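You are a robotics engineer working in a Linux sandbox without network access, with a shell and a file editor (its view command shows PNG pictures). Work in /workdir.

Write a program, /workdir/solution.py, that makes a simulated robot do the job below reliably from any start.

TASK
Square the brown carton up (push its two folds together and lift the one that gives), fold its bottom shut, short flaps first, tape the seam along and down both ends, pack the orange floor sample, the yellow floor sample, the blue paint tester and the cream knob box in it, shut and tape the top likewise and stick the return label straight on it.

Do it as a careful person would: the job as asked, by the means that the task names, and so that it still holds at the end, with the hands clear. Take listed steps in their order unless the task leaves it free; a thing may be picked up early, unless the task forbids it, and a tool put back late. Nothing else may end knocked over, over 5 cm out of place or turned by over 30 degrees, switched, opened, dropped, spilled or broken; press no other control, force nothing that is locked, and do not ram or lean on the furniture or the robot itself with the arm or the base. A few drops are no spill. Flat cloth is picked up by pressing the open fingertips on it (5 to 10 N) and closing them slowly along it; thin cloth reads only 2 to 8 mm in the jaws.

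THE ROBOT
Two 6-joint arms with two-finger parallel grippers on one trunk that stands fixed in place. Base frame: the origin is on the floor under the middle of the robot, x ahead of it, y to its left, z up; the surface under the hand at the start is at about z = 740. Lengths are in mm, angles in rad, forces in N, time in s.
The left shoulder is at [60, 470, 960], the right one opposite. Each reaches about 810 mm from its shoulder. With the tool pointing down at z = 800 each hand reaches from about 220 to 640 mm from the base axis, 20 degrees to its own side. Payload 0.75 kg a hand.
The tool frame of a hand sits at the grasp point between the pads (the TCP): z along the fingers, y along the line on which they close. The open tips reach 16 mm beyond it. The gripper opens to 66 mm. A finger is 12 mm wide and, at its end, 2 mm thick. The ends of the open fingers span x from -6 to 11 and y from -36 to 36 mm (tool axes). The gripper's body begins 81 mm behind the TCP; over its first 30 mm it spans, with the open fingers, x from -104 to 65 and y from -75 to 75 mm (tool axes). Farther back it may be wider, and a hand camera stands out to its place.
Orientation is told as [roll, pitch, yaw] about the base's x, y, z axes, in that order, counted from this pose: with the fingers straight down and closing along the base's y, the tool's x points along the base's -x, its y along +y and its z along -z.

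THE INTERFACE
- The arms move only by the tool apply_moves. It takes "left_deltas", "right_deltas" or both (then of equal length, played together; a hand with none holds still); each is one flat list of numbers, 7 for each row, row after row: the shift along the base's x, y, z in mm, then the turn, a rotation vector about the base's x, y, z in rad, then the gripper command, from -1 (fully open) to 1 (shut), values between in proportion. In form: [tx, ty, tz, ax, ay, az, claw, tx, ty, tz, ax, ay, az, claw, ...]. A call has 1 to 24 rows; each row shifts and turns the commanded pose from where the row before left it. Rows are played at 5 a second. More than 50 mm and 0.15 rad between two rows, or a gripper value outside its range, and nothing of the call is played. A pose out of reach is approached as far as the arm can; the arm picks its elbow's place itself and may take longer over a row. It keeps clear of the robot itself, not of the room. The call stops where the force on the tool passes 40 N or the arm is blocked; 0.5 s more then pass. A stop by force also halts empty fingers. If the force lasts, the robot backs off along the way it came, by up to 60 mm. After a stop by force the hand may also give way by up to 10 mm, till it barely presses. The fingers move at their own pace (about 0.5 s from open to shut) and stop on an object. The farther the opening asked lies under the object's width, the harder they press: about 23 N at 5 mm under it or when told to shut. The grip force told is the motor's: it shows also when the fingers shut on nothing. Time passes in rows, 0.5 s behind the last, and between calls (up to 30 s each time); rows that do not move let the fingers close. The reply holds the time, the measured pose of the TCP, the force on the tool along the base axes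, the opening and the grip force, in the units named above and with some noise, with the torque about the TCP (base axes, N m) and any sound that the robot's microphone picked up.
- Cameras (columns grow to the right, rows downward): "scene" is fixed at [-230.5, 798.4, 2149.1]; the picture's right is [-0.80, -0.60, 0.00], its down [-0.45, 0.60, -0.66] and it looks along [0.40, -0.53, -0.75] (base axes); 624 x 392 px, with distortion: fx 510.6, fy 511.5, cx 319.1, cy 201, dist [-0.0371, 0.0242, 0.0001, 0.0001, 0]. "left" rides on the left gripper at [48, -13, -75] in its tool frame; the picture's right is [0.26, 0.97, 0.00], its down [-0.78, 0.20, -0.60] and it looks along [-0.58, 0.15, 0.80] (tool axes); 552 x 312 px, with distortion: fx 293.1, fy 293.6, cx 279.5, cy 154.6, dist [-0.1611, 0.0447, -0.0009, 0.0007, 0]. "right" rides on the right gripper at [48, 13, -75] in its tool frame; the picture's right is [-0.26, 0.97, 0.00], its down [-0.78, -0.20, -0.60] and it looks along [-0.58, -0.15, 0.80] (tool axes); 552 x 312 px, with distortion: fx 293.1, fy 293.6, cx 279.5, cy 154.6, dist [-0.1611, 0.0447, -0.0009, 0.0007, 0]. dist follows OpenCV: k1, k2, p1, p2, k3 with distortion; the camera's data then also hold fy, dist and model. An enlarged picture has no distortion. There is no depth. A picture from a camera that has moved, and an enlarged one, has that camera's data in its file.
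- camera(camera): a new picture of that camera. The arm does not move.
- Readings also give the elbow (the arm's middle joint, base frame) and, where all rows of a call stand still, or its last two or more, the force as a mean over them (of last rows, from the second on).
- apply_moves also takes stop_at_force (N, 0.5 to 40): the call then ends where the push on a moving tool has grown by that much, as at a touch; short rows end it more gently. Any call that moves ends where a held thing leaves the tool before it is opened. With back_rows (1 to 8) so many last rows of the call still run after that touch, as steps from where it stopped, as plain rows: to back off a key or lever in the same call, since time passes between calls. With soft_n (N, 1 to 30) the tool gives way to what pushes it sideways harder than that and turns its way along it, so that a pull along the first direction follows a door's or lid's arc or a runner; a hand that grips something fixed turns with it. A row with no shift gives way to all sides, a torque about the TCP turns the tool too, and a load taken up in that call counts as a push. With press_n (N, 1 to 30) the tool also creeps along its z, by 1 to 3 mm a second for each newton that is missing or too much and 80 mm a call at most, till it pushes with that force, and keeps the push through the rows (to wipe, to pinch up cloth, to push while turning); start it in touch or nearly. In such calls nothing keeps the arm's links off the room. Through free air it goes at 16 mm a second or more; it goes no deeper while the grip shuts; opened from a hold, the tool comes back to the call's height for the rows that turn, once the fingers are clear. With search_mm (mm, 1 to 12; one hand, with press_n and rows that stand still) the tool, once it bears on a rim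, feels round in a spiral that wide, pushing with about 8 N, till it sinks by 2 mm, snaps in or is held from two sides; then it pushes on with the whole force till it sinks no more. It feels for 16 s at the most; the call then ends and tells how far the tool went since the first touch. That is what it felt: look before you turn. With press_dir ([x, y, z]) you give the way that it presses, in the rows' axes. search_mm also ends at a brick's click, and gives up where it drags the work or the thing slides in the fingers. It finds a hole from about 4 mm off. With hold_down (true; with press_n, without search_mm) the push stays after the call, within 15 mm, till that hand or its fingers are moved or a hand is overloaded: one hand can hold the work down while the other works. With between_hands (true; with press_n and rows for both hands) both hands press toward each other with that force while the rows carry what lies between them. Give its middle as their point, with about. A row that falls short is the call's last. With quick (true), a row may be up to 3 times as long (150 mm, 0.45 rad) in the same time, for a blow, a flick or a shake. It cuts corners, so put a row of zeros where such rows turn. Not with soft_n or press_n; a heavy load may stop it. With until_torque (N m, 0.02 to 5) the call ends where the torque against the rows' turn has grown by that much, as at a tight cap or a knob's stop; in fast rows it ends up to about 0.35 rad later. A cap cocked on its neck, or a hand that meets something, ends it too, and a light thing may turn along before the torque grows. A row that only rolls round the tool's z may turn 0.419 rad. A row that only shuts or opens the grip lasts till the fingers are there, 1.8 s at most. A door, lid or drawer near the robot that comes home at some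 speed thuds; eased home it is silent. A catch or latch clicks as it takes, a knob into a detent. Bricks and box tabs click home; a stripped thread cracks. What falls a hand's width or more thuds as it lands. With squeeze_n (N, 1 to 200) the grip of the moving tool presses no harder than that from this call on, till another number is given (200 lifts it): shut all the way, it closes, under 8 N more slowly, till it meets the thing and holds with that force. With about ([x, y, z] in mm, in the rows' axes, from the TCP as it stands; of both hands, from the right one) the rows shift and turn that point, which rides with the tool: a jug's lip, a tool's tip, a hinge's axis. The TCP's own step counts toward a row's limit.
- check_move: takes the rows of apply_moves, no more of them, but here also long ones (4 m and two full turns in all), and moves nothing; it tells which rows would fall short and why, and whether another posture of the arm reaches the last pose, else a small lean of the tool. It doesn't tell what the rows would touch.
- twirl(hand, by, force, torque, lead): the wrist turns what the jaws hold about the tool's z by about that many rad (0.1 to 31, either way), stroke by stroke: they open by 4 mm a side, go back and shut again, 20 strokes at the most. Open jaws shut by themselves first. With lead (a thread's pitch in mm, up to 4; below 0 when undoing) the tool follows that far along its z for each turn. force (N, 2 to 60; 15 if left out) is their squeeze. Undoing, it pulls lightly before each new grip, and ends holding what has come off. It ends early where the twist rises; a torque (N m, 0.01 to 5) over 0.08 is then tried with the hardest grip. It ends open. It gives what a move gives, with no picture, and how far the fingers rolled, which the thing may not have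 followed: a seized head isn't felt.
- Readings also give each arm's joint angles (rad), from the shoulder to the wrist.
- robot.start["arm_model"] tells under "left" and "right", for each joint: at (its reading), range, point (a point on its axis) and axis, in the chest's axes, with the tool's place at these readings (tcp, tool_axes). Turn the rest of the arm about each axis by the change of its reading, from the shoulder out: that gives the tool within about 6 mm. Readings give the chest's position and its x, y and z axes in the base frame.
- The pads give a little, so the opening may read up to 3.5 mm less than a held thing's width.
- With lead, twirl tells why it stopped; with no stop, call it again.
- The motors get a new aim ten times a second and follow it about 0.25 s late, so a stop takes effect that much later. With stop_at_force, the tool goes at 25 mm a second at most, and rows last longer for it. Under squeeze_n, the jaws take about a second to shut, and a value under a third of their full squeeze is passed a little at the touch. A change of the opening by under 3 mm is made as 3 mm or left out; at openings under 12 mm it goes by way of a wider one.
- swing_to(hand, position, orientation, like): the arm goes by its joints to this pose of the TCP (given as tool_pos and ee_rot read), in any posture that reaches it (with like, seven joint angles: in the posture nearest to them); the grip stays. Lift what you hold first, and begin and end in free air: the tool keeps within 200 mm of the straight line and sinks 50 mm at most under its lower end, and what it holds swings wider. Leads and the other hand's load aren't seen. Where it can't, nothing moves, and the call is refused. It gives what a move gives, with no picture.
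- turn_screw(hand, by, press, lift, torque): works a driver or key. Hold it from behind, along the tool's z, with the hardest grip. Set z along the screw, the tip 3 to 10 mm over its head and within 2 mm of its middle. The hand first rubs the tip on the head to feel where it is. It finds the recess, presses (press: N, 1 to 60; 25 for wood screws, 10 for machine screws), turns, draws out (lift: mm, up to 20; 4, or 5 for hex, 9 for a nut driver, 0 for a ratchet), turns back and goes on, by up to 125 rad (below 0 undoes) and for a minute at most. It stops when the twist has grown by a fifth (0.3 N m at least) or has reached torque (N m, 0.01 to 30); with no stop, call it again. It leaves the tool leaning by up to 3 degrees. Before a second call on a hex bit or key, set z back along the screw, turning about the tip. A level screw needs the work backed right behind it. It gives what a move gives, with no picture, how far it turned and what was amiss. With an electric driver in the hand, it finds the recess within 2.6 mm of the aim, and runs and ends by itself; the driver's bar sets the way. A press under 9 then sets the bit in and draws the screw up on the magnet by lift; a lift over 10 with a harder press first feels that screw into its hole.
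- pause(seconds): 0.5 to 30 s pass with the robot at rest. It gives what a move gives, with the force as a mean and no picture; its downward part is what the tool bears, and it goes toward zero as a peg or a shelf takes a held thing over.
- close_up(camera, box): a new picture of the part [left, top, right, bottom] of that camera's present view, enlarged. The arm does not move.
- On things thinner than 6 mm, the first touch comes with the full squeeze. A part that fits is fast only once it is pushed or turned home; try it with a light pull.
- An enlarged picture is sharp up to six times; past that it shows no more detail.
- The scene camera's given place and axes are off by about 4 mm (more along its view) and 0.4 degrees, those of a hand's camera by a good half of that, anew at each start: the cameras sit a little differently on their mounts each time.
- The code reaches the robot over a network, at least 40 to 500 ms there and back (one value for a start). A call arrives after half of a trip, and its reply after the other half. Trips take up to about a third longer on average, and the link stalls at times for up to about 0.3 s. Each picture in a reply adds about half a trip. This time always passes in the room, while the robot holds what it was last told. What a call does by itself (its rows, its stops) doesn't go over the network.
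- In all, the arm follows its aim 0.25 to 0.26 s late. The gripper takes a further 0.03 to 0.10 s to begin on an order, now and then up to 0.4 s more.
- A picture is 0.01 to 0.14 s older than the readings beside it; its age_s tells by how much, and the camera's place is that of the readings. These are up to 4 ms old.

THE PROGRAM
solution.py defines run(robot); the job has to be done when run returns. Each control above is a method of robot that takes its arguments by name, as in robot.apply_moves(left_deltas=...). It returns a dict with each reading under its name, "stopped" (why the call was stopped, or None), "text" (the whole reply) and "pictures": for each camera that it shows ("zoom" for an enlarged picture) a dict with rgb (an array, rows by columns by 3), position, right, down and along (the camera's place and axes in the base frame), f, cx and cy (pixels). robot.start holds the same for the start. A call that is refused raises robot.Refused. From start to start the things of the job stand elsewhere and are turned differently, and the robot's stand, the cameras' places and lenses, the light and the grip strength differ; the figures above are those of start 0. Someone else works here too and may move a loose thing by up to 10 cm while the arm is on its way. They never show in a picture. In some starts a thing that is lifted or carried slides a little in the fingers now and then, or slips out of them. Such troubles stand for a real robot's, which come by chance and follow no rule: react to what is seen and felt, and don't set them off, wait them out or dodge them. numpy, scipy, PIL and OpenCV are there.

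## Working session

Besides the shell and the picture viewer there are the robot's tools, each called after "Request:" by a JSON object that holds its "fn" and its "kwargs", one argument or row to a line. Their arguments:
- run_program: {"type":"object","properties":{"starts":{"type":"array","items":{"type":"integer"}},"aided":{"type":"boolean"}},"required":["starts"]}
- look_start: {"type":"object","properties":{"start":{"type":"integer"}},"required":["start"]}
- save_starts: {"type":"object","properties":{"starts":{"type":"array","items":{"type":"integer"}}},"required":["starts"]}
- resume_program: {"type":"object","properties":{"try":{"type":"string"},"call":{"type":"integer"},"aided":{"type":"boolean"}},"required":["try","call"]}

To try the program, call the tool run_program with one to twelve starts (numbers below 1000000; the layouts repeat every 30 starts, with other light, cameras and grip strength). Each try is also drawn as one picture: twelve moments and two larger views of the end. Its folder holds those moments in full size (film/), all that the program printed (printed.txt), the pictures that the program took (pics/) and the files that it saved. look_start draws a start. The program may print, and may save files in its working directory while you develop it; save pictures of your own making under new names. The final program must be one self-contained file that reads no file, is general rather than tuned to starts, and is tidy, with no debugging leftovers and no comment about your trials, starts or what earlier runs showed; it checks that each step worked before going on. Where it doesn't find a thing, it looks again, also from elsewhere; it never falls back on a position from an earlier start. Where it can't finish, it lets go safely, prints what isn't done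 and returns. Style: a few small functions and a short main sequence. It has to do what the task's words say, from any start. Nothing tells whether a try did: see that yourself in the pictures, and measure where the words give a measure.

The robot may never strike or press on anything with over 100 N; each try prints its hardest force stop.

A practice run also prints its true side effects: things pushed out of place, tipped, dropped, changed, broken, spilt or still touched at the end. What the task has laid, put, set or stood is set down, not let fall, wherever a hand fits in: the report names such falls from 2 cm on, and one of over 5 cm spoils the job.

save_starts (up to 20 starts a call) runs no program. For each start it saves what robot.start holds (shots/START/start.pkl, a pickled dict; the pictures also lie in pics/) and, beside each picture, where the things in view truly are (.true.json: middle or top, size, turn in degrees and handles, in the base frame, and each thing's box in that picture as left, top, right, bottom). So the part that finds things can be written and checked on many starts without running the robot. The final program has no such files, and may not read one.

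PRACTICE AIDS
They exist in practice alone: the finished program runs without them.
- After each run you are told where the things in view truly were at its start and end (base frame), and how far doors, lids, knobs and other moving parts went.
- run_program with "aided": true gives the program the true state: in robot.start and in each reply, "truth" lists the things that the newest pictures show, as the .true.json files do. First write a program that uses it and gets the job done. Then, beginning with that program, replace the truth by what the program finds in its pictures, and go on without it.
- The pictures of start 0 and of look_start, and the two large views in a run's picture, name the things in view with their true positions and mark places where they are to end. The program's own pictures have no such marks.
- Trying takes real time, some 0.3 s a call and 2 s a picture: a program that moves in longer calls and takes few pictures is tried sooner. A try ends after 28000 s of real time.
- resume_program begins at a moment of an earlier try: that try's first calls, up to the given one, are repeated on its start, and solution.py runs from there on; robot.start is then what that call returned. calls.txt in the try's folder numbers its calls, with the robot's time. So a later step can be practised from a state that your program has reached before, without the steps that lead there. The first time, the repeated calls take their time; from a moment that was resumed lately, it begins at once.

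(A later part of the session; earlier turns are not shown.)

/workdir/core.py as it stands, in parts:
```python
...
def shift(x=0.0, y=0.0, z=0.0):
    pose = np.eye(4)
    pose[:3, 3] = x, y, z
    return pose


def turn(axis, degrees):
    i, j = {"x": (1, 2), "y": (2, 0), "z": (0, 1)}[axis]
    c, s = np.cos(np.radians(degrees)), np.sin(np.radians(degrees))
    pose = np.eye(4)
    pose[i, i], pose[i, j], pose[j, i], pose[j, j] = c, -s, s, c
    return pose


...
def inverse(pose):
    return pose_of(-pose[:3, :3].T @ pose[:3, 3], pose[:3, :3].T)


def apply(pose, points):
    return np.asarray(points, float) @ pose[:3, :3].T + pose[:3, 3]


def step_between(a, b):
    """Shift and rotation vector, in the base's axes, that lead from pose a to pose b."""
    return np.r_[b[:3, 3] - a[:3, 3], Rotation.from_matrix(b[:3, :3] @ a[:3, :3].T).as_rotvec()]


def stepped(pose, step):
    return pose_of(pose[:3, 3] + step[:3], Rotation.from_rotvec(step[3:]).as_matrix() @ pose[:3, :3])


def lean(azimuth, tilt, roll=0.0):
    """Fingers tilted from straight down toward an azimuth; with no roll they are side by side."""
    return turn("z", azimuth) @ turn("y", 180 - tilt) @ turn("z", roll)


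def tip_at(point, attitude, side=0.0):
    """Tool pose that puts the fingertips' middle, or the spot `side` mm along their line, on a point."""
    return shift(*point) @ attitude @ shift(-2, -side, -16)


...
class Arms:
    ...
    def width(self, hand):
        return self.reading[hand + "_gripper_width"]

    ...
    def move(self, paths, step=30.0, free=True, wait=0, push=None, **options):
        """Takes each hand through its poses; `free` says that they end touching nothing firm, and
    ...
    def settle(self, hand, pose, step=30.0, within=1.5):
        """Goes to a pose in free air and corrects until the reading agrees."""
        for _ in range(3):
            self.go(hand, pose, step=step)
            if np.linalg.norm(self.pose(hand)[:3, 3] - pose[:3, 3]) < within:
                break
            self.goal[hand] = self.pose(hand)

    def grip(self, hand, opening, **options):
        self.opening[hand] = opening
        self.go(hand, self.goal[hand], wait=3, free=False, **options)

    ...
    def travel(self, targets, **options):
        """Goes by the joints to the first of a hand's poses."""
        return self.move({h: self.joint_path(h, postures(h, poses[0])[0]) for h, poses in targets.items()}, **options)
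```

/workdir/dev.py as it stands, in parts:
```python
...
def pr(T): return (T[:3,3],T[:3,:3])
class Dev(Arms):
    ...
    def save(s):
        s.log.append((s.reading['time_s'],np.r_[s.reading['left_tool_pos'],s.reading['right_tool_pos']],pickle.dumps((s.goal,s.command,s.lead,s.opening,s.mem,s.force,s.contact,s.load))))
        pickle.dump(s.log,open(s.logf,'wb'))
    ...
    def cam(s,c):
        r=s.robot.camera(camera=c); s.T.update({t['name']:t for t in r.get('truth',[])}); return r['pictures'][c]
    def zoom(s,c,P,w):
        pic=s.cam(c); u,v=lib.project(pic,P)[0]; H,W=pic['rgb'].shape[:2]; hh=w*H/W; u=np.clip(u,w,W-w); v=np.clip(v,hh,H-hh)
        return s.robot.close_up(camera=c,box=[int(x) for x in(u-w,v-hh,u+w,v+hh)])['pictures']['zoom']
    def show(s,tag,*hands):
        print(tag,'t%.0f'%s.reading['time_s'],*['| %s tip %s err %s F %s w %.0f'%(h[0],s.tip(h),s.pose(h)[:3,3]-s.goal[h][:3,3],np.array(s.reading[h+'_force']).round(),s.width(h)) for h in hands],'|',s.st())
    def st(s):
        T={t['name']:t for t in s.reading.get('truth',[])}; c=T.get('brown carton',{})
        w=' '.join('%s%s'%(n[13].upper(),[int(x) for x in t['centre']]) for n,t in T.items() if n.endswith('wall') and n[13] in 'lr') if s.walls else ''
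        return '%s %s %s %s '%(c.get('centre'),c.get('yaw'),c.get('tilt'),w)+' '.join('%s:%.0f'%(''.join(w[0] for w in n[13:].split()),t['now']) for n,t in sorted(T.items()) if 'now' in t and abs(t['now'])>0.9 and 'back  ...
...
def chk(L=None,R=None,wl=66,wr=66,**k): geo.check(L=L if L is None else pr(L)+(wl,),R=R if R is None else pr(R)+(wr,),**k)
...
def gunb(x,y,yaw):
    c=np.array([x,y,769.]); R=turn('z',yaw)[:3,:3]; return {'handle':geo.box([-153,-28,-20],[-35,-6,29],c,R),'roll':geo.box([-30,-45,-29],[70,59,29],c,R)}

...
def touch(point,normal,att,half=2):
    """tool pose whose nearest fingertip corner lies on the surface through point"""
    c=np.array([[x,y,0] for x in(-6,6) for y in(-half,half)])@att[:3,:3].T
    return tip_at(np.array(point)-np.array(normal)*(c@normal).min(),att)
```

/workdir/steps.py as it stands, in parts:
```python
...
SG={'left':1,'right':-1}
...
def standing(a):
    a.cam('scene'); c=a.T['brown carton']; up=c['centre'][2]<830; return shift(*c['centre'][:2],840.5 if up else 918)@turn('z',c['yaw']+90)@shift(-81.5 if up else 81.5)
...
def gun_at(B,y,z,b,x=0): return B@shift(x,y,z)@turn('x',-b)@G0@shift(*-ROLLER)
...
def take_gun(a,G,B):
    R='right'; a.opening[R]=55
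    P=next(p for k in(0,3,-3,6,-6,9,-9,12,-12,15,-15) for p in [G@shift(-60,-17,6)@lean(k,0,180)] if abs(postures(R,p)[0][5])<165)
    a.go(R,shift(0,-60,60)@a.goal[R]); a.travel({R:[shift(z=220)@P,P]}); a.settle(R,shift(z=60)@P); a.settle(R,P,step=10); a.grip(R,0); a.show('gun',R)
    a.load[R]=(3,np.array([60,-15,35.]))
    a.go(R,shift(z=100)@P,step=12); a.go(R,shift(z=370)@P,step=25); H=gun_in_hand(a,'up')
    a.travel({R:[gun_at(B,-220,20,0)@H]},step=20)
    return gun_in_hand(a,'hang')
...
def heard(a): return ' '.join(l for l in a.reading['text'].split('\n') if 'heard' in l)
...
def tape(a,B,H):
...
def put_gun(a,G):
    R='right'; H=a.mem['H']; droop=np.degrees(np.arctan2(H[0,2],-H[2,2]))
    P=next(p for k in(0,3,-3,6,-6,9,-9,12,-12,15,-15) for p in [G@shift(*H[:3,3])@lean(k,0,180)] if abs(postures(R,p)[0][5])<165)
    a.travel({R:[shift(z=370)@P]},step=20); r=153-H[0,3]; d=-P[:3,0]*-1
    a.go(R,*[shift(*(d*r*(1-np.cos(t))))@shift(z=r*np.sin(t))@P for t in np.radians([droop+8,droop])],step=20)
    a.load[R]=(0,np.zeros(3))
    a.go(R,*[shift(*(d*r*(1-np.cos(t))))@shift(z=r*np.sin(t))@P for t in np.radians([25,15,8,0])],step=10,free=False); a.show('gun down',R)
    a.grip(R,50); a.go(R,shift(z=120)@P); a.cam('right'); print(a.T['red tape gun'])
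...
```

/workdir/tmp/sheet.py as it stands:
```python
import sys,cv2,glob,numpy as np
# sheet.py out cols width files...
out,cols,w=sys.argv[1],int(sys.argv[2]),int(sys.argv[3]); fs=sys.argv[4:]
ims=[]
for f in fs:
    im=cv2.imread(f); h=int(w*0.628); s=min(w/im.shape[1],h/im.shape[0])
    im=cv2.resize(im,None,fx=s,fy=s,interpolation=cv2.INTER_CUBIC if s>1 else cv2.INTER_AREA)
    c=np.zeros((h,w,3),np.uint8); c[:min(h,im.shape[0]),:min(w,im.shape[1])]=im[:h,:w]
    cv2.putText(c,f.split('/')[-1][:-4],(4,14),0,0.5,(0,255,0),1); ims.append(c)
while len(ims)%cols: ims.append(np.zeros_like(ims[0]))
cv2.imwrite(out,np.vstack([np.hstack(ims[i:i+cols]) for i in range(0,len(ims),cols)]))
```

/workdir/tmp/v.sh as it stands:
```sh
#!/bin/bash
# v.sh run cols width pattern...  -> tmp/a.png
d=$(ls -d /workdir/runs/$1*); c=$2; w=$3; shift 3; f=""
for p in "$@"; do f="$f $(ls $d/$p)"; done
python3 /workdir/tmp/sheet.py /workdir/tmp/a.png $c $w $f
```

Request:
{"fn": "resume_program", "kwargs": {
  "try": "070_start20",
  "call": 330,
  "aided": true
}}

```text
start 20: the program ran to its end; ended at 719 s after 62 calls; force stops 0; side effects: none; picture: runs/071_start20/film.png
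truly, at the start (base frame, mm): brown carton middle [428.0, 70.0, 742.0], turned -90.0 degrees; orange floor sample middle [304.0, 298.0, 750.0], turned 29.0 degrees; brown carton inside top [383.0, 70.0, 823.0], turned -90.0 degrees; yellow floor sample middle [416.0, 275.0, 750.0], turned -92.0 degrees; blue paint tester middle [637.0, 248.0, 760.0], turned 18.0 degrees; cream knob box middle [484.0, 366.0, 759.0], turned -83.0 degrees; return label middle [648.0, -200.0, 815.0], turned -90.0 degrees; brown carton back bottom flap middle [337.0, -90.0, 751.0], turned to 0.0 degrees (shut 90.0, open 0.0); brown carton front bottom flap middle [337.0, 70.0, 742.0], turned to 0.0 degrees (shut 90.0, open 0.0); brown carton back wall middle [428.0, -90.0, 751.0], turned to 178.0 degrees (shut 90.0, open 0.0); brown carton left bottom flap middle [341.0, 100.0, 748.0], turned to 0.0 degrees (shut 90.0, open 0.0); brown carton left wall middle [428.0, 100.0, 748.0], turned to 2.0 degrees (shut 90.0, open 0.0); brown carton left top flap middle [515.0, 100.0, 748.0], turned to 0.0 degrees (shut 90.0, open 0.0); brown carton back top flap middle [519.0, -90.0, 751.0], turned to 0.0 degrees (shut 90.0, open 0.0); brown carton front top flap middle [519.0, 70.0, 742.0], turned to 0.0 degrees (shut 90.0, open 0.0); red tape gun middle [452.0, -318.0, 769.0], turned 5.0 degrees
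truly, at the end (base frame, mm): brown carton middle [469.0, -34.0, 792.0], turned -49.0 degrees; orange floor sample middle [440.0, -42.0, 757.0], turned -49.0 degrees; brown carton inside top [407.0, -88.0, 748.0], turned -49.0 degrees; yellow floor sample middle [403.0, -85.0, 757.0], turned -49.0 degrees; blue paint tester middle [628.0, 189.0, 760.0], turned 14.0 degrees; return label middle [648.0, -200.0, 815.0], turned -90.0 degrees; red tape gun middle [453.0, -318.0, 769.0], turned 7.0 degrees; brown carton right wall middle [482.0, -175.0, 792.0], turned to 88.0 degrees (shut 90.0, open 0.0); brown carton right top flap middle [454.0, -145.0, 837.0], turned to 93.2 degrees (shut 90.0, open 0.0); brown carton left top flap middle [363.0, -35.0, 837.0], turned to 93.1 degrees (shut 90.0, open 0.0); brown carton left wall middle [336.0, -5.0, 792.0], turned to 88.0 degrees (shut 90.0, open 0.0); brown carton front top flap middle [438.0, -61.0, 843.0], turned to 90.4 degrees (shut 90.0, open 0.0); label feeder middle [674.0, -200.0, 777.0], turned -90.0 degrees; brown carton back top flap middle [379.0, -119.0, 843.0], turned to 90.1 degrees (shut 90.0, open 0.0); brown carton right bottom flap middle [454.0, -145.0, 745.0], turned to 89.7 degrees (shut 90.0, open 0.0); brown carton back wall middle [348.0, -145.0, 792.0], turned to 92.0 degrees (shut 90.0, open 0.0)
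truly, parts that move: brown carton back bottom flap turns from 90 (shut) to 0 (open) degrees: 0 at the start, 0 to 0 on the way, 0 at the end; brown carton front bottom flap turns from 90 (shut) to 0 (open) degrees: 0 at the start, 0 to 90.2 on the way, 90 at the end; brown carton back wall turns from 90 (shut) to 0 (open) degrees: 178 at the start, 91.9 to 178 on the way, 92 at the end; brown carton left bottom flap turns from 90 (shut) to 0 (open) degrees: 0 at the start, 0 to 89.9 on the way, 89.7 at the end; brown carton left wall turns from 90 (shut) to 0 (open) degrees: 2 at the start, 2 to 88.1 on the way, 88 at the end; brown carton left top flap turns from 90 (shut) to 0 (open) degrees: 0 at the start, 0 to 93.2 on the way, 93.1 at the end; brown carton back top flap turns from 90 (shut) to 0 (open) degrees: 0 at the start, -0.9 to 90.4 on the way, 90.1 at the end; brown carton front top flap turns from 90 (shut) to 0 (open) degrees: 0 at the start, -0.1 to 90.4 on the way, 90.4 at the end
 [ 4. -3.  6.] w 21.7 heard: rip true [  -3.1 -107.1   16.3] beta -4 [469.0, -34.0, 792.0] -49.0 90  btf:90 fbf:90 ftf:90 ltf:93 lw:88 rbf:90 rtf:93 rw:88
(15, 18.5, 0) read [-2.9 12.1 17.7] F [-4. -2.  3.] w 21.7 heard: rip, rip, rip true [-3.7  7.8 15.9] beta 1 [469.0, -34.0, 792.0] -49.0 90  btf:90 fbf:90 ftf:90 ltf:93 lw:88 rbf:90 rtf:93 rw:88
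(85, 18.5, 10) read [-4.8 83.8 15.9] F [-4. -4.  4.] w 21.7 heard: rip, rip, rip true [-3.6 77.8 16.5] beta 11 [469.0, -34.0, 792.0] -49.0 90  btf:90 fbf:90 ftf:90 ltf:93 lw:88 rbf:90 rtf:93 rw:88
hold t666 | l tip [404.7   2.2 845.6] err [-1.7  4.3 -1.2] F [-1.  4. 21.] w 0 | [469.0, -34.0, 792.0] -49.0 90  btf:90 fbf:90 ftf:90 ltf:93 lw:88 rbf:90 rtf:93 rw:88
(115, 18.5, 20) read [-12.7 129.6   2.5] F [-5. -5. -6.] w 21.7 heard: rip true [-12.6 123.2   4. ] beta 19 [469.0, -34.0, 792.0] -49.0 90  btf:90 fbf:90 ftf:90 ltf:93 lw:88 rbf:90 rtf:93 rw:88
(140, -5, 45) read [  0.2 137.3  -8.4] F [ 5.  8. -4.] w 21.7  true [  0.1 132.1  -3.4] beta 47 [469.0, -34.0, 792.0] -49.0 90  btf:90 fbf:90 ftf:90 ltf:93 lw:88 rbf:90 rtf:93 rw:88
(125, -5, 48) read [  4.5 111.3  -0.7] F [ 1.  6. -1.] w 23.2 heard: rip true [  3.8 123.  -10.5] beta 44 [469.0, -34.0, 792.0] -49.0 90  btf:90 fbf:90 ftf:90 ltf:93 lw:88 rbf:90 rtf:93 rw:88
(125, -48, 55) read [  1.6 110.9 -50. ] F [-6. -3. -2.] w 23.2 heard: rip, snap, rip true [ -1.8 123.8 -62.6] beta 50 [469.0, -34.0, 792.0] -49.0 90  btf:90 fbf:90 ftf:90 ltf:93 lw:88 rbf:90 rtf:93 rw:88
(150, -48, 45) read [  0.3 141.2 -58. ] F [ 9. 11. -7.] w 23.2  true [ -1.2 157.2 -68.5] beta 40 [469.0, -34.0, 792.0] -49.0 90  btf:90 fbf:90 ftf:90 ltf:93 lw:88 rbf:90 rtf:93 rw:88
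(190, 20, 30) read [  1.2 184.1   8.5] F [ 1.  3. -8.] w 23.0 heard: snap true [ -1.5 198.6   3. ] beta 26 [469.0, -34.0, 792.0] -49.0 90  btf:90 fbf:90 ftf:90 ltf:93 lw:88 rbf:90 rtf:93 rw:88
(200, 60, 15) read [  2.6 194.5  49.3] F [ 9.  8. -2.] w 22.0  true [  3.4 197.1  48.4] beta 15 [469.0, -34.0, 792.0] -49.0 90  btf:90 fbf:90 ftf:90 ltf:93 lw:88 rbf:90 rtf:93 rw:88
released t692 | [469.0, -34.0, 792.0] -49.0 90  btf:90 fbf:90 ftf:90 ltf:93 lw:88 rbf:90 rtf:93 rw:88
gun down t710 | r tip [ 383.  -342.7  758.3] err [-2.4 -0.9  2.7] F [-3. -2. 16.] w 22 | [469.0, -34.0, 792.0] -49.0 90  btf:90 fbf:90 ftf:90 ltf:93 lw:88 rbf:90 rtf:93 rw:88
{'name': 'red tape gun', 'centre': [453.0, -318.0, 769.0], 'size': [307.0, 125.0, 58.0], 'yaw': 7.0, 'tilt': 0, 'foot_top_z': [740.0, 798.0], 'handles': [[362.0, -345.0, 769.0]]}
```

```bash
cd /workdir; ls runs/071_start20/pics | tail -8; sh tmp/v.sh 071 2 750 "pics/$(ls runs/071_start20/pics | grep 'right.png' | tail -1)" "pics/$(ls runs/071_start20/pics | grep 'zoom.png' | tail -1)" 'film/11*'; tail -3 runs/071_start20/calls.txt
```

```text
457_right.json
457_right.png
459_right.json
459_right.png
460_scene.json
460_scene.png
461_zoom.json
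461_zoom.png
390 718.5 s camera
391 718.5 s camera
392 718.6 s close_up
```

View /workdir/tmp/a.png

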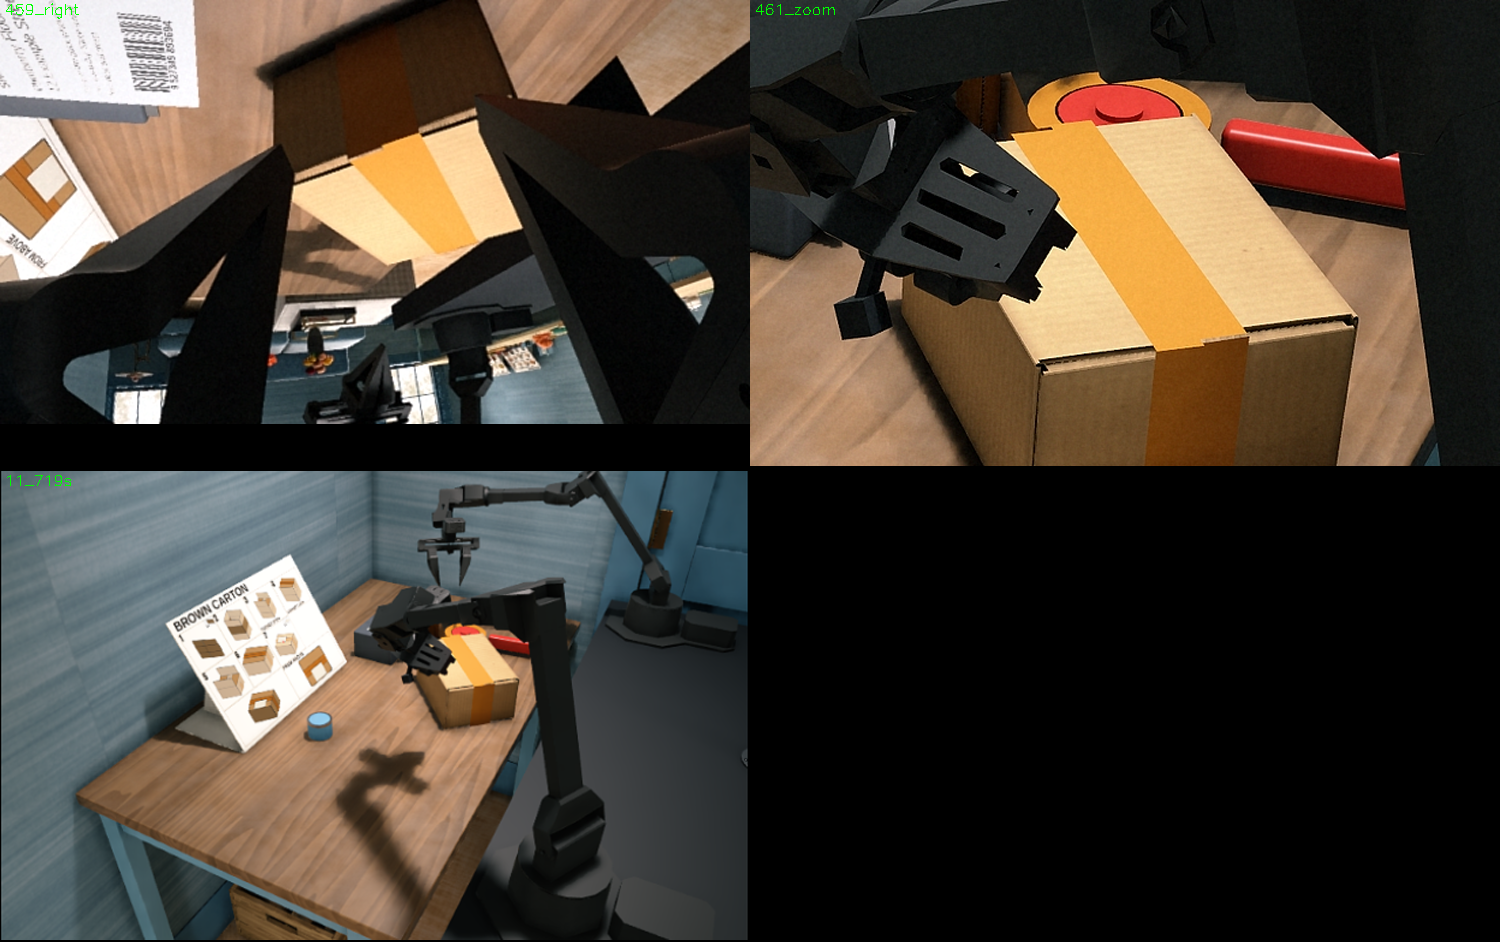

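```bash
cd /workdir; python3 -c "
from PIL import Image
im=Image.open('runs/071_start20/film.png'); print(im.size); w,h=im.size; im.crop((0,int(h*0.55),w,h)).save('tmp/a.png')"; cat runs/071_start20/pics/459_right.json | head -c 600; ls runs/071_start20/pics/ | grep true | tail -2
```

```text
(1280, 1000)
{"position": [564.9, -361.3, 980.5], "right": [-0.9444, -0.299, 0.1365], "down": [-0.011, 0.4436, 0.8962], "along": [-0.3286, 0.8448, -0.4223], "f": 293.1, "cx": 279.5, "cy": 154.6, "fy": 293.6, "dist": [-0.1611, 0.0447, -0.0009, 0.0007, 0], "model": "radial", "age_s": 0.028}
```

View /workdir/tmp/a.png

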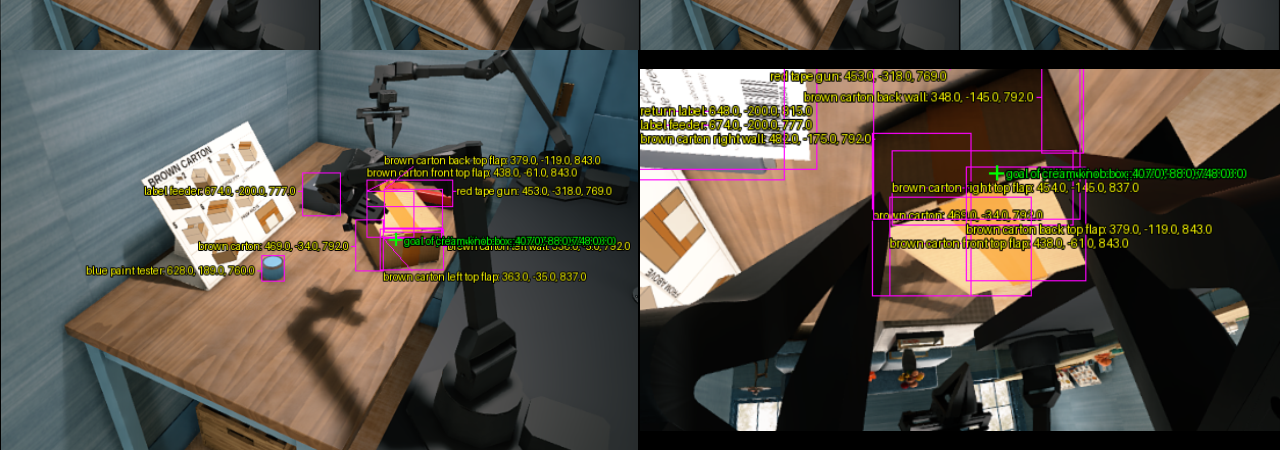

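```bash
cd /workdir; cat > tmp/t.py <<'E'
import sys; sys.path.insert(0,'/workdir')
from steps import *
B=shift(407.5,-87.5,840.5)@turn('z',41)
things={**gunb(453,-318,7),'carton':geo.box([-83,-113,-100],[83,113,7],*pr(B)),'feeder':geo.box([615,-260,740],[733,-140,815])}
for az in(0,20):
  for tilt in(50,60):
    for roll in(90,-90):
        chk(R=tip_at([604,-200,815-4],lean(az,tilt,roll)),wr=24,things=things,tag=str((az,tilt,roll)))
for roll in(90,-90):
  for az in (90,-90): chk(R=B@tip_at([-38,-np.sign(az)*50,12],lean(az,60,roll)),wr=3,things=things,tag=str((az,roll)))
E
python3 tmp/t.py; python3 - <<'E'
import json
for t in json.load(open('/workdir/shots/20/pics/000_scene.true.json')) if 0 else []: print(t)
E
ls shots/20 shots/20/pics; grep -o '{[^{]*label[^}]*}' shots/20/pics/*scene*.true.json | head
```

```text
(0, 50, 90) r d=464 q=[  35.   40.   91.  -82.   27. -165.] [(-9, 'rail', 'carton'), (14, 'body', 'carton')]
(0, 50, -90) r d=466 q=[ 36.  41.  91. -81.  27.  15.] [(-20, 'rail', 'carton'), (10, 'd405', 'carton'), (14, 'body', 'carton')]
(0, 60, 90) r d=448 q=[  37.   42.   96. -109.   33. -137.] [(-10, 'rail', 'carton'), (-6, 'body', 'carton'), (7, 'cam', 'carton')]
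(0, 60, -90) r d=451 q=[  37.   43.   95. -108.   34.   42.] [(-20, 'rail', 'carton'), (-6, 'body', 'carton'), (-6, 'd405', 'carton')]
(20, 50, 90) r d=443 q=[  29.   38.   97. -125.    8. -140.] []
(20, 50, -90) r d=444 q=[  29.   38.   97. -122.    8.   38.] [(10, 'd405', 'carton')]
(20, 60, 90) r d=424 q=[  29.   39.  102. -160.   23. -104.] [(-3, 'rail', 'roll')]
(20, 60, -90) r d=424 q=[  29.   39.  102. -158.   23.   75.] [(-6, 'd405', 'carton'), (-3, 'rail', 'roll'), (10, 'brk', 'carton')]
(90, 90) r d=509 q=[ 21.  46.  77.  54.  89. -38.] [(3, 'f-1_2', 'carton'), (6, 'f-1_3', 'carton'), (9, 'f-1_4', 'carton')]
(-90, 90) r d=559 q=[  73.   56.   57.  -49.  103. -143.] [(3, 'f-1_2', 'carton'), (6, 'f-1_3', 'carton'), (9, 'f-1_4', 'carton')]
(90, -90) r d=505 q=[ 21.  46.  78.  54.  88. 141.] [(3, 'f+1_2', 'carton'), (6, 'f+1_3', 'carton'), (9, 'f+1_4', 'carton')]
(-90, -90) r d=562 q=[ 73.  57.  55. -49. 104.  36.] [(3, 'f+1_2', 'carton'), (6, 'f+1_3', 'carton'), (9, 'f+1_4', 'carton')]
shots/20:
pics
start.pkl

shots/20/pics:
000_left.json
000_left.png
000_left.true.json
000_right.json
000_right.png
000_right.true.json
000_scene.json
000_scene.png
000_scene.true.json
{"name": "return label", "centre": [648.0, -200.0, 815.0], "size": [76.0, 114.0, 0.0], "yaw": -90.0, "tilt": 0, "foot_top_z": [814.0, 816.0], "box": [306, 127, 314, 135]}
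```

```bash
cd /workdir; cat >> steps.py <<'E'
def slide(a,B0,B1):
    def H(h,B,off=0,z=-35): return B@touch([0,SG[h]*(113+off),z],[0,SG[h],0],lean(-90*SG[h],35),34)
    a.opening={h:66 for h in HANDS}
    a.travel({h:[H(h,B0,30,110)] for h in HANDS}); a.move({h:[H(h,B0,15),H(h,B0,3)] for h in HANDS},step=15)
    way=[stepped(B0,s*step_between(B0,B1)) for s in np.linspace(0,1,6)]
    a.move({h:[H(h,B) for B in way] for h in HANDS},push={h:[B[:3,:3]@[0,-SG[h]*6,0] for B in way] for h in HANDS},step=10,free=False); a.show('slid',*HANDS)
    a.move({h:[H(h,B1,8),H(h,B1,25),H(h,B1,40,130)] for h in HANDS},push={h:[0,0,0] for h in HANDS},step=15)
def lab(a,tag):
    a.T.pop('return label',0)
    for c in ('right','scene'):
        a.cam(c)
    t=a.T.get('return label',{}); print(tag,'tip',a.tip('right'),'F',a.reading['right_force'],'w',a.width('right'),heard(a),{k:v for k,v in t.items() if k not in('name','box')})
E
cat > solution.py <<'E'
import sys
sys.path.insert(0,'/workdir')
from steps import *
def run(robot):
    a=Dev(robot); L,R=HANDS
    B=shift(407.5,-87.5,840.5)@turn('z',41)
    slide(a,B,shift(400,0,840.5)@turn('z',15)); a.mem['B']=B=standing(a); print(B)
    a.go(L,shift(-30,100,40)@a.goal[L])
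    F=shift(591,-200,815)
    def P(x,z,tilt=55): return F@tip_at([x,0,z],lean(0,tilt,90))
    a.opening[R]=30; a.travel({R:[P(-60,110)]}); a.settle(R,P(-40,22)); lab(a,'near'); a.zoom('right',[600,-200,815],120)
    a.settle(R,P(12,-4),step=6); lab(a,'at'); a.grip(R,0); lab(a,'pinched')
    for x,z in((10,6),(5,25),(0,50),(-10,80),(-30,110)):
        a.go(R,P(x,z),step=5); lab(a,(x,z)); a.zoom('scene',[620,-200,840],45)
E
```

```text
(no output)
```

Request:
{"fn": "resume_program", "kwargs": {
  "try": "071_start20",
  "call": 392,
  "aided": true
}}

```text
start 20: the program ran to its end; ended at 760 s after 47 calls; force stops 1, the hardest at 50 N; side effects: return label is still touched; cream knob box was let fall 2 cm into its place; picture: runs/072_start20/film.png
truly, at the start (base frame, mm): brown carton middle [428.0, 70.0, 742.0], turned -90.0 degrees; orange floor sample middle [304.0, 298.0, 750.0], turned 29.0 degrees; brown carton inside top [383.0, 70.0, 823.0], turned -90.0 degrees; yellow floor sample middle [416.0, 275.0, 750.0], turned -92.0 degrees; blue paint tester middle [637.0, 248.0, 760.0], turned 18.0 degrees; cream knob box middle [484.0, 366.0, 759.0], turned -83.0 degrees; return label middle [648.0, -200.0, 815.0], turned -90.0 degrees; brown carton back bottom flap middle [337.0, -90.0, 751.0], turned to 0.0 degrees (shut 90.0, open 0.0); brown carton front bottom flap middle [337.0, 70.0, 742.0], turned to 0.0 degrees (shut 90.0, open 0.0); brown carton back wall middle [428.0, -90.0, 751.0], turned to 178.0 degrees (shut 90.0, open 0.0); brown carton left bottom flap middle [341.0, 100.0, 748.0], turned to 0.0 degrees (shut 90.0, open 0.0); brown carton left wall middle [428.0, 100.0, 748.0], turned to 2.0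 degrees (shut 90.0, open 0.0); brown carton left top flap middle [515.0, 100.0, 748.0], turned to 0.0 degrees (shut 90.0, open 0.0); brown carton back top flap middle [519.0, -90.0, 751.0], turned to 0.0 degrees (shut 90.0, open 0.0); brown carton front top flap middle [519.0, 70.0, 742.0], turned to 0.0 degrees (shut 90.0, open 0.0); red tape gun middle [452.0, -318.0, 769.0], turned 5.0 degrees
truly, at the end (base frame, mm): brown carton middle [488.0, 245.0, 792.0], turned -95.0 degrees; blue paint tester middle [628.0, 189.0, 760.0], turned 14.0 degrees; return label middle [593.0, -201.0, 894.0], turned -89.0 degrees; brown carton back top flap middle [356.0, 250.0, 869.0], turned to 51.1 degrees (shut 90.0, open 0.0); label feeder middle [674.0, -200.0, 777.0], turned -90.0 degrees; brown carton front top flap middle [456.0, 247.0, 867.0], turned to 53.3 degrees (shut 90.0, open 0.0); red tape gun middle [447.0, -319.0, 769.0], turned 6.0 degrees; brown carton left top flap middle [413.0, 319.0, 837.0], turned to 92.7 degrees (shut 90.0, open 0.0); brown carton right top flap middle [400.0, 177.0, 837.0], turned to 93.3 degrees (shut 90.0, open 0.0); brown carton back wall middle [325.0, 252.0, 792.0], turned to 92.0 degrees (shut 90.0, open 0.0); brown carton left wall middle [415.0, 360.0, 792.0], turned to 88.0 degrees (shut 90.0, open 0.0); brown carton right wall middle [398.0, 137.0, 792.0], turned to 88.0 degrees (shut 90.0, open 0.0); carton leaflet middle [827.0, 110.0, 873.0], turned -90.0 degrees
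truly, parts that move: brown carton back bottom flap turns from 90 (shut) to 0 (open) degrees: 0 at the start, 0 to 0 on the way, 0 at the end; brown carton front bottom flap turns from 90 (shut) to 0 (open) degrees: 0 at the start, 0 to 0 on the way, 0 at the end; brown carton back wall turns from 90 (shut) to 0 (open) degrees: 178 at the start, 92 to 178 on the way, 92 at the end; brown carton left bottom flap turns from 90 (shut) to 0 (open) degrees: 0 at the start, 0 to 0 on the way, 0 at the end; brown carton left wall turns from 90 (shut) to 0 (open) degrees: 2 at the start, 2 to 88 on the way, 88 at the end; brown carton left top flap turns from 90 (shut) to 0 (open) degrees: 0 at the start, 0 to 93.1 on the way, 92.7 at the end; brown carton back top flap turns from 90 (shut) to 0 (open) degrees: 0 at the start, 0 to 90.4 on the way, 51.1 at the end; brown carton front top flap turns from 90 (shut) to 0 (open) degrees: 0 at the start, 0 to 90.4 on the way, 53.3 at the end
!! t726 stopped in row 2 (left hand): the force on the tool passed its limit at 50 N (the readings are from after the stop); the commanded pose is now the measured one []
slid t726 | l tip [331.5 -12.3 842.8] err [0. 0. 0.] F [ 2. -5.  3.] w 66 | r tip [ 481.9 -178.5  802.7] err [0. 0. 0.] F [ 5.  1. -1.] w 66 | [391.0, 156.0, 792.0] -64.0 90  btf:54 ftf:54 ltf:93 lw:88 rtf:123 rw:88
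[[  1.    0.1   0.  406.8]
 [ -0.1   1.    0.  252.1]
 [  0.    0.    1.  840.5]
 [  0.    0.    0.    1. ]]
near tip [ 551.3 -200.6  836.5] F [-4.4, -3.3, 1.1] w 29.8  {'centre': [648.0, -200.0, 815.0], 'size': [76.0, 114.0, 0.0], 'yaw': -90.0, 'tilt': 0, 'foot_top_z': [814.0, 816.0]}
at tip [ 602.4 -199.2  808.6] F [4.5, 1.6, -2.0] w 29.8  {'centre': [648.0, -200.0, 815.0], 'size': [76.0, 114.0, 0.0], 'yaw': -90.0, 'tilt': 0, 'foot_top_z': [814.0, 816.0]}
pinched tip [ 606.7 -199.1  826.5] F [-3.8, -2.5, 9.5] w 0.1  {'centre': [651.0, -200.0, 825.0], 'size': [76.0, 114.0, 0.0], 'yaw': -90.0, 'tilt': 0, 'foot_top_z': [815.0, 836.0]}
(10, 6) tip [ 604.6 -200.   827.3] F [6.6, 3.6, -1.1] w 0.0  {'centre': [644.0, -200.0, 835.0], 'size': [76.0, 114.0, 0.0], 'yaw': -90.0, 'tilt': 33, 'foot_top_z': [815.0, 855.0]}
(5, 25) tip [ 592.5 -201.7  830.4] F [5.3, 3.6, -4.6] w 0.0  {'centre': [637.0, -202.0, 828.0], 'size': [76.0, 114.0, 0.0], 'yaw': -89.0, 'tilt': 3, 'foot_top_z': [815.0, 840.0]}
(0, 50) tip [ 591.4 -198.4  864.5] F [4.8, 3.0, -5.0] w 0.0  {'centre': [631.0, -199.0, 845.0], 'size': [76.0, 114.0, 0.0], 'yaw': -89.0, 'tilt': 31, 'foot_top_z': [815.0, 874.0]}
(-10, 80) tip [ 581.2 -199.1  896.9] F [5.4, 4.2, -3.9] w 0.0  {'centre': [613.0, -201.0, 866.0], 'size': [76.0, 114.0, 0.0], 'yaw': -89.0, 'tilt': 47, 'foot_top_z': [826.0, 906.0]}
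(-30, 110) tip [ 561.7 -199.6  925.4] F [5.6, 3.7, -3.2] w 0.0  {'centre': [593.0, -201.0, 894.0], 'size': [76.0, 114.0, 0.0], 'yaw': -89.0, 'tilt': 47, 'foot_top_z': [854.0, 934.0]}
```

```bash
cd /workdir; sed -n '393,402p' runs/072_start20/calls.txt; ls runs/072_start20/film; ls runs/072_start20/pics | grep png | tr '\n' ' '; sh tmp/v.sh 072 3 520 'film/0[789]*' 'film/1*' "pics/$(ls runs/072_start20/pics | grep 'scene.png' | head -1)" "pics/*zoom.png"
```

```text
393 721.9 s apply_moves
394 724.9 s apply_moves
395 725.9 s apply_moves
396 731.3 s apply_moves
397 731.3 s camera
398 732.9 s apply_moves
399 738.4 s apply_moves
400 741.4 s apply_moves
401 742.7 s apply_moves
402 743.5 s apply_moves
00_600s.png
01_666s.png
02_702s.png
03_744s.png
04_750s.png
05_751s.png
06_753s.png
07_753s.png
08_755s.png
09_757s.png
10_760s.png
11_760s.png
464_zoom.png 469_scene.png 475_right.png 476_scene.png 477_right.png 478_zoom.png 482_right.png 483_scene.png 485_right.png 486_scene.png 488_right.png 489_scene.png 490_scene.png 491_zoom.png 493_right.png 494_scene.png 495_scene.png 496_zoom.png 498_right.png 499_scene.png 500_scene.png 501_zoom.png 503_right.png 504_scene.png 505_scene.png 506_zoom.png 508_right.png 509_scene.png 510_scene.png 511_zoom.png 
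```

View /workdir/tmp/a.png

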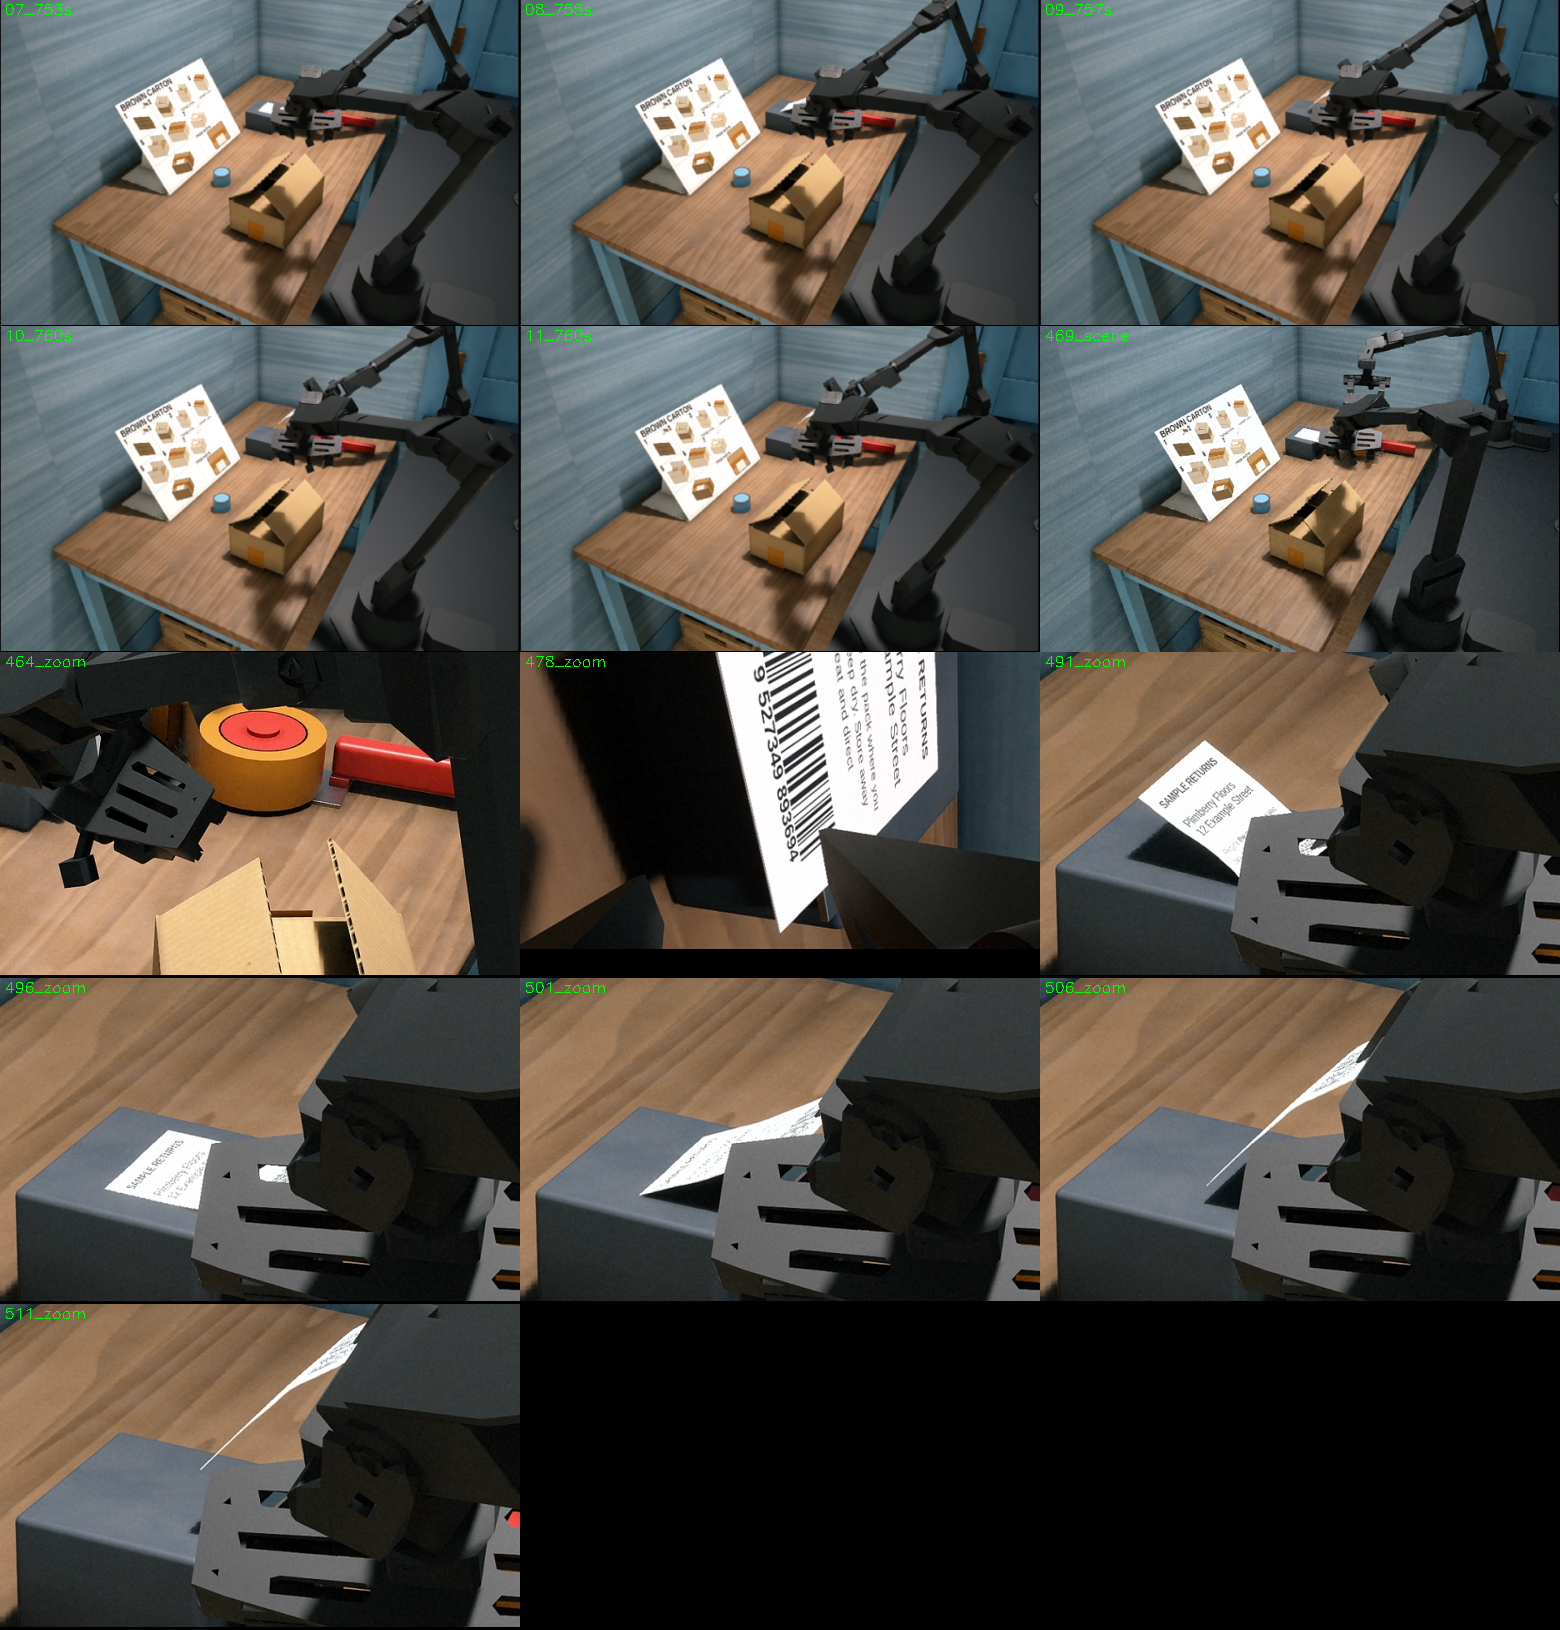

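```bash
cd /workdir; cat > solution.py <<'E'
import sys
sys.path.insert(0,'/workdir')
from steps import *
def run(robot):
    a=Dev(robot); L,R=HANDS
    B=standing(a); print(a.st())
    H=a.mem['H']=take_gun(a,shift(444,-318,769)@turn('z',6),B); a.mem['B']=B
    run=tape(a,B,H); run((150,-48,45,0,0)); run((190,20,30,0,0)); run((200,60,15,0,0))
    a.go(L,shift(z=25)@a.goal[L],push=[0,0,0],step=8); a.go(L,shift(-20,120,40)@a.goal[L]); a.show('released')
    a.go(R,gun_at(B,150,130,0)@H,gun_at(B,-220,130,0)@H); put_gun(a,shift(452,-318,769)@turn('z',5))
    print('\n'*3)
    slide(a,standing(a),shift(400,10,840.5)@turn('z',15)); a.go(L,shift(-60,150,40)@a.goal[L]); a.mem['B']=B=standing(a); print(B[:3,3],a.st())
    F=shift(591,-200,815)
    def P(x,z,tilt=68): return F@tip_at([x,0,z],lean(0,tilt,90))
    a.opening[R]=22; a.travel({R:[P(-60,110)]}); a.settle(R,P(-30,12))
    a.settle(R,P(11,-2),step=6); lab(a,'at'); a.grip(R,0); lab(a,'pinched')
    a.go(R,P(6,25),P(0,50),P(-10,80),P(-30,130),step=8); lab(a,'up')
    def Q(y,z,tilt=66): return B@tip_at([-36,y,6.5+z],lean(90,tilt,90))
    a.travel({R:[Q(-30,110)]},step=15); a.settle(R,Q(-28,75))
    def tell(tag):
        lab(a,tag); t=a.T.get('return label')
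        if t: print('    in B',apply(inverse(B),t['centre']))
    tell('over')
    for y,z in((-30,55),(-35,40),(-40,25),(-43,12),(-44,3)):
        a.go(R,Q(y,z),step=4); tell((y,z))
    a.zoom('scene',apply(B,[-36,0,0]),45)
    a.opening[L]=0; hold=B@tip_at([-36,20,6.5],lean(-90,30)); a.travel({L:[shift(z=60)@hold]}); a.go(L,shift(z=8)@hold); a.go(L,hold,push=[0,0,-8],step=4,free=False); tell('held')
    a.grip(R,14); tell('open'); a.go(R,Q(-52,8),step=3); tell('back'); a.go(R,Q(-70,10),step=4); tell('back2'); a.go(R,Q(-130,60)); tell('away')
    a.go(L,shift(z=10)@hold,push=[0,0,0]); a.go(L,shift(-40,150,120)@hold); tell('end'); a.zoom('scene',apply(B,[-36,0,0]),45)
E
```

```text
(no output)
```

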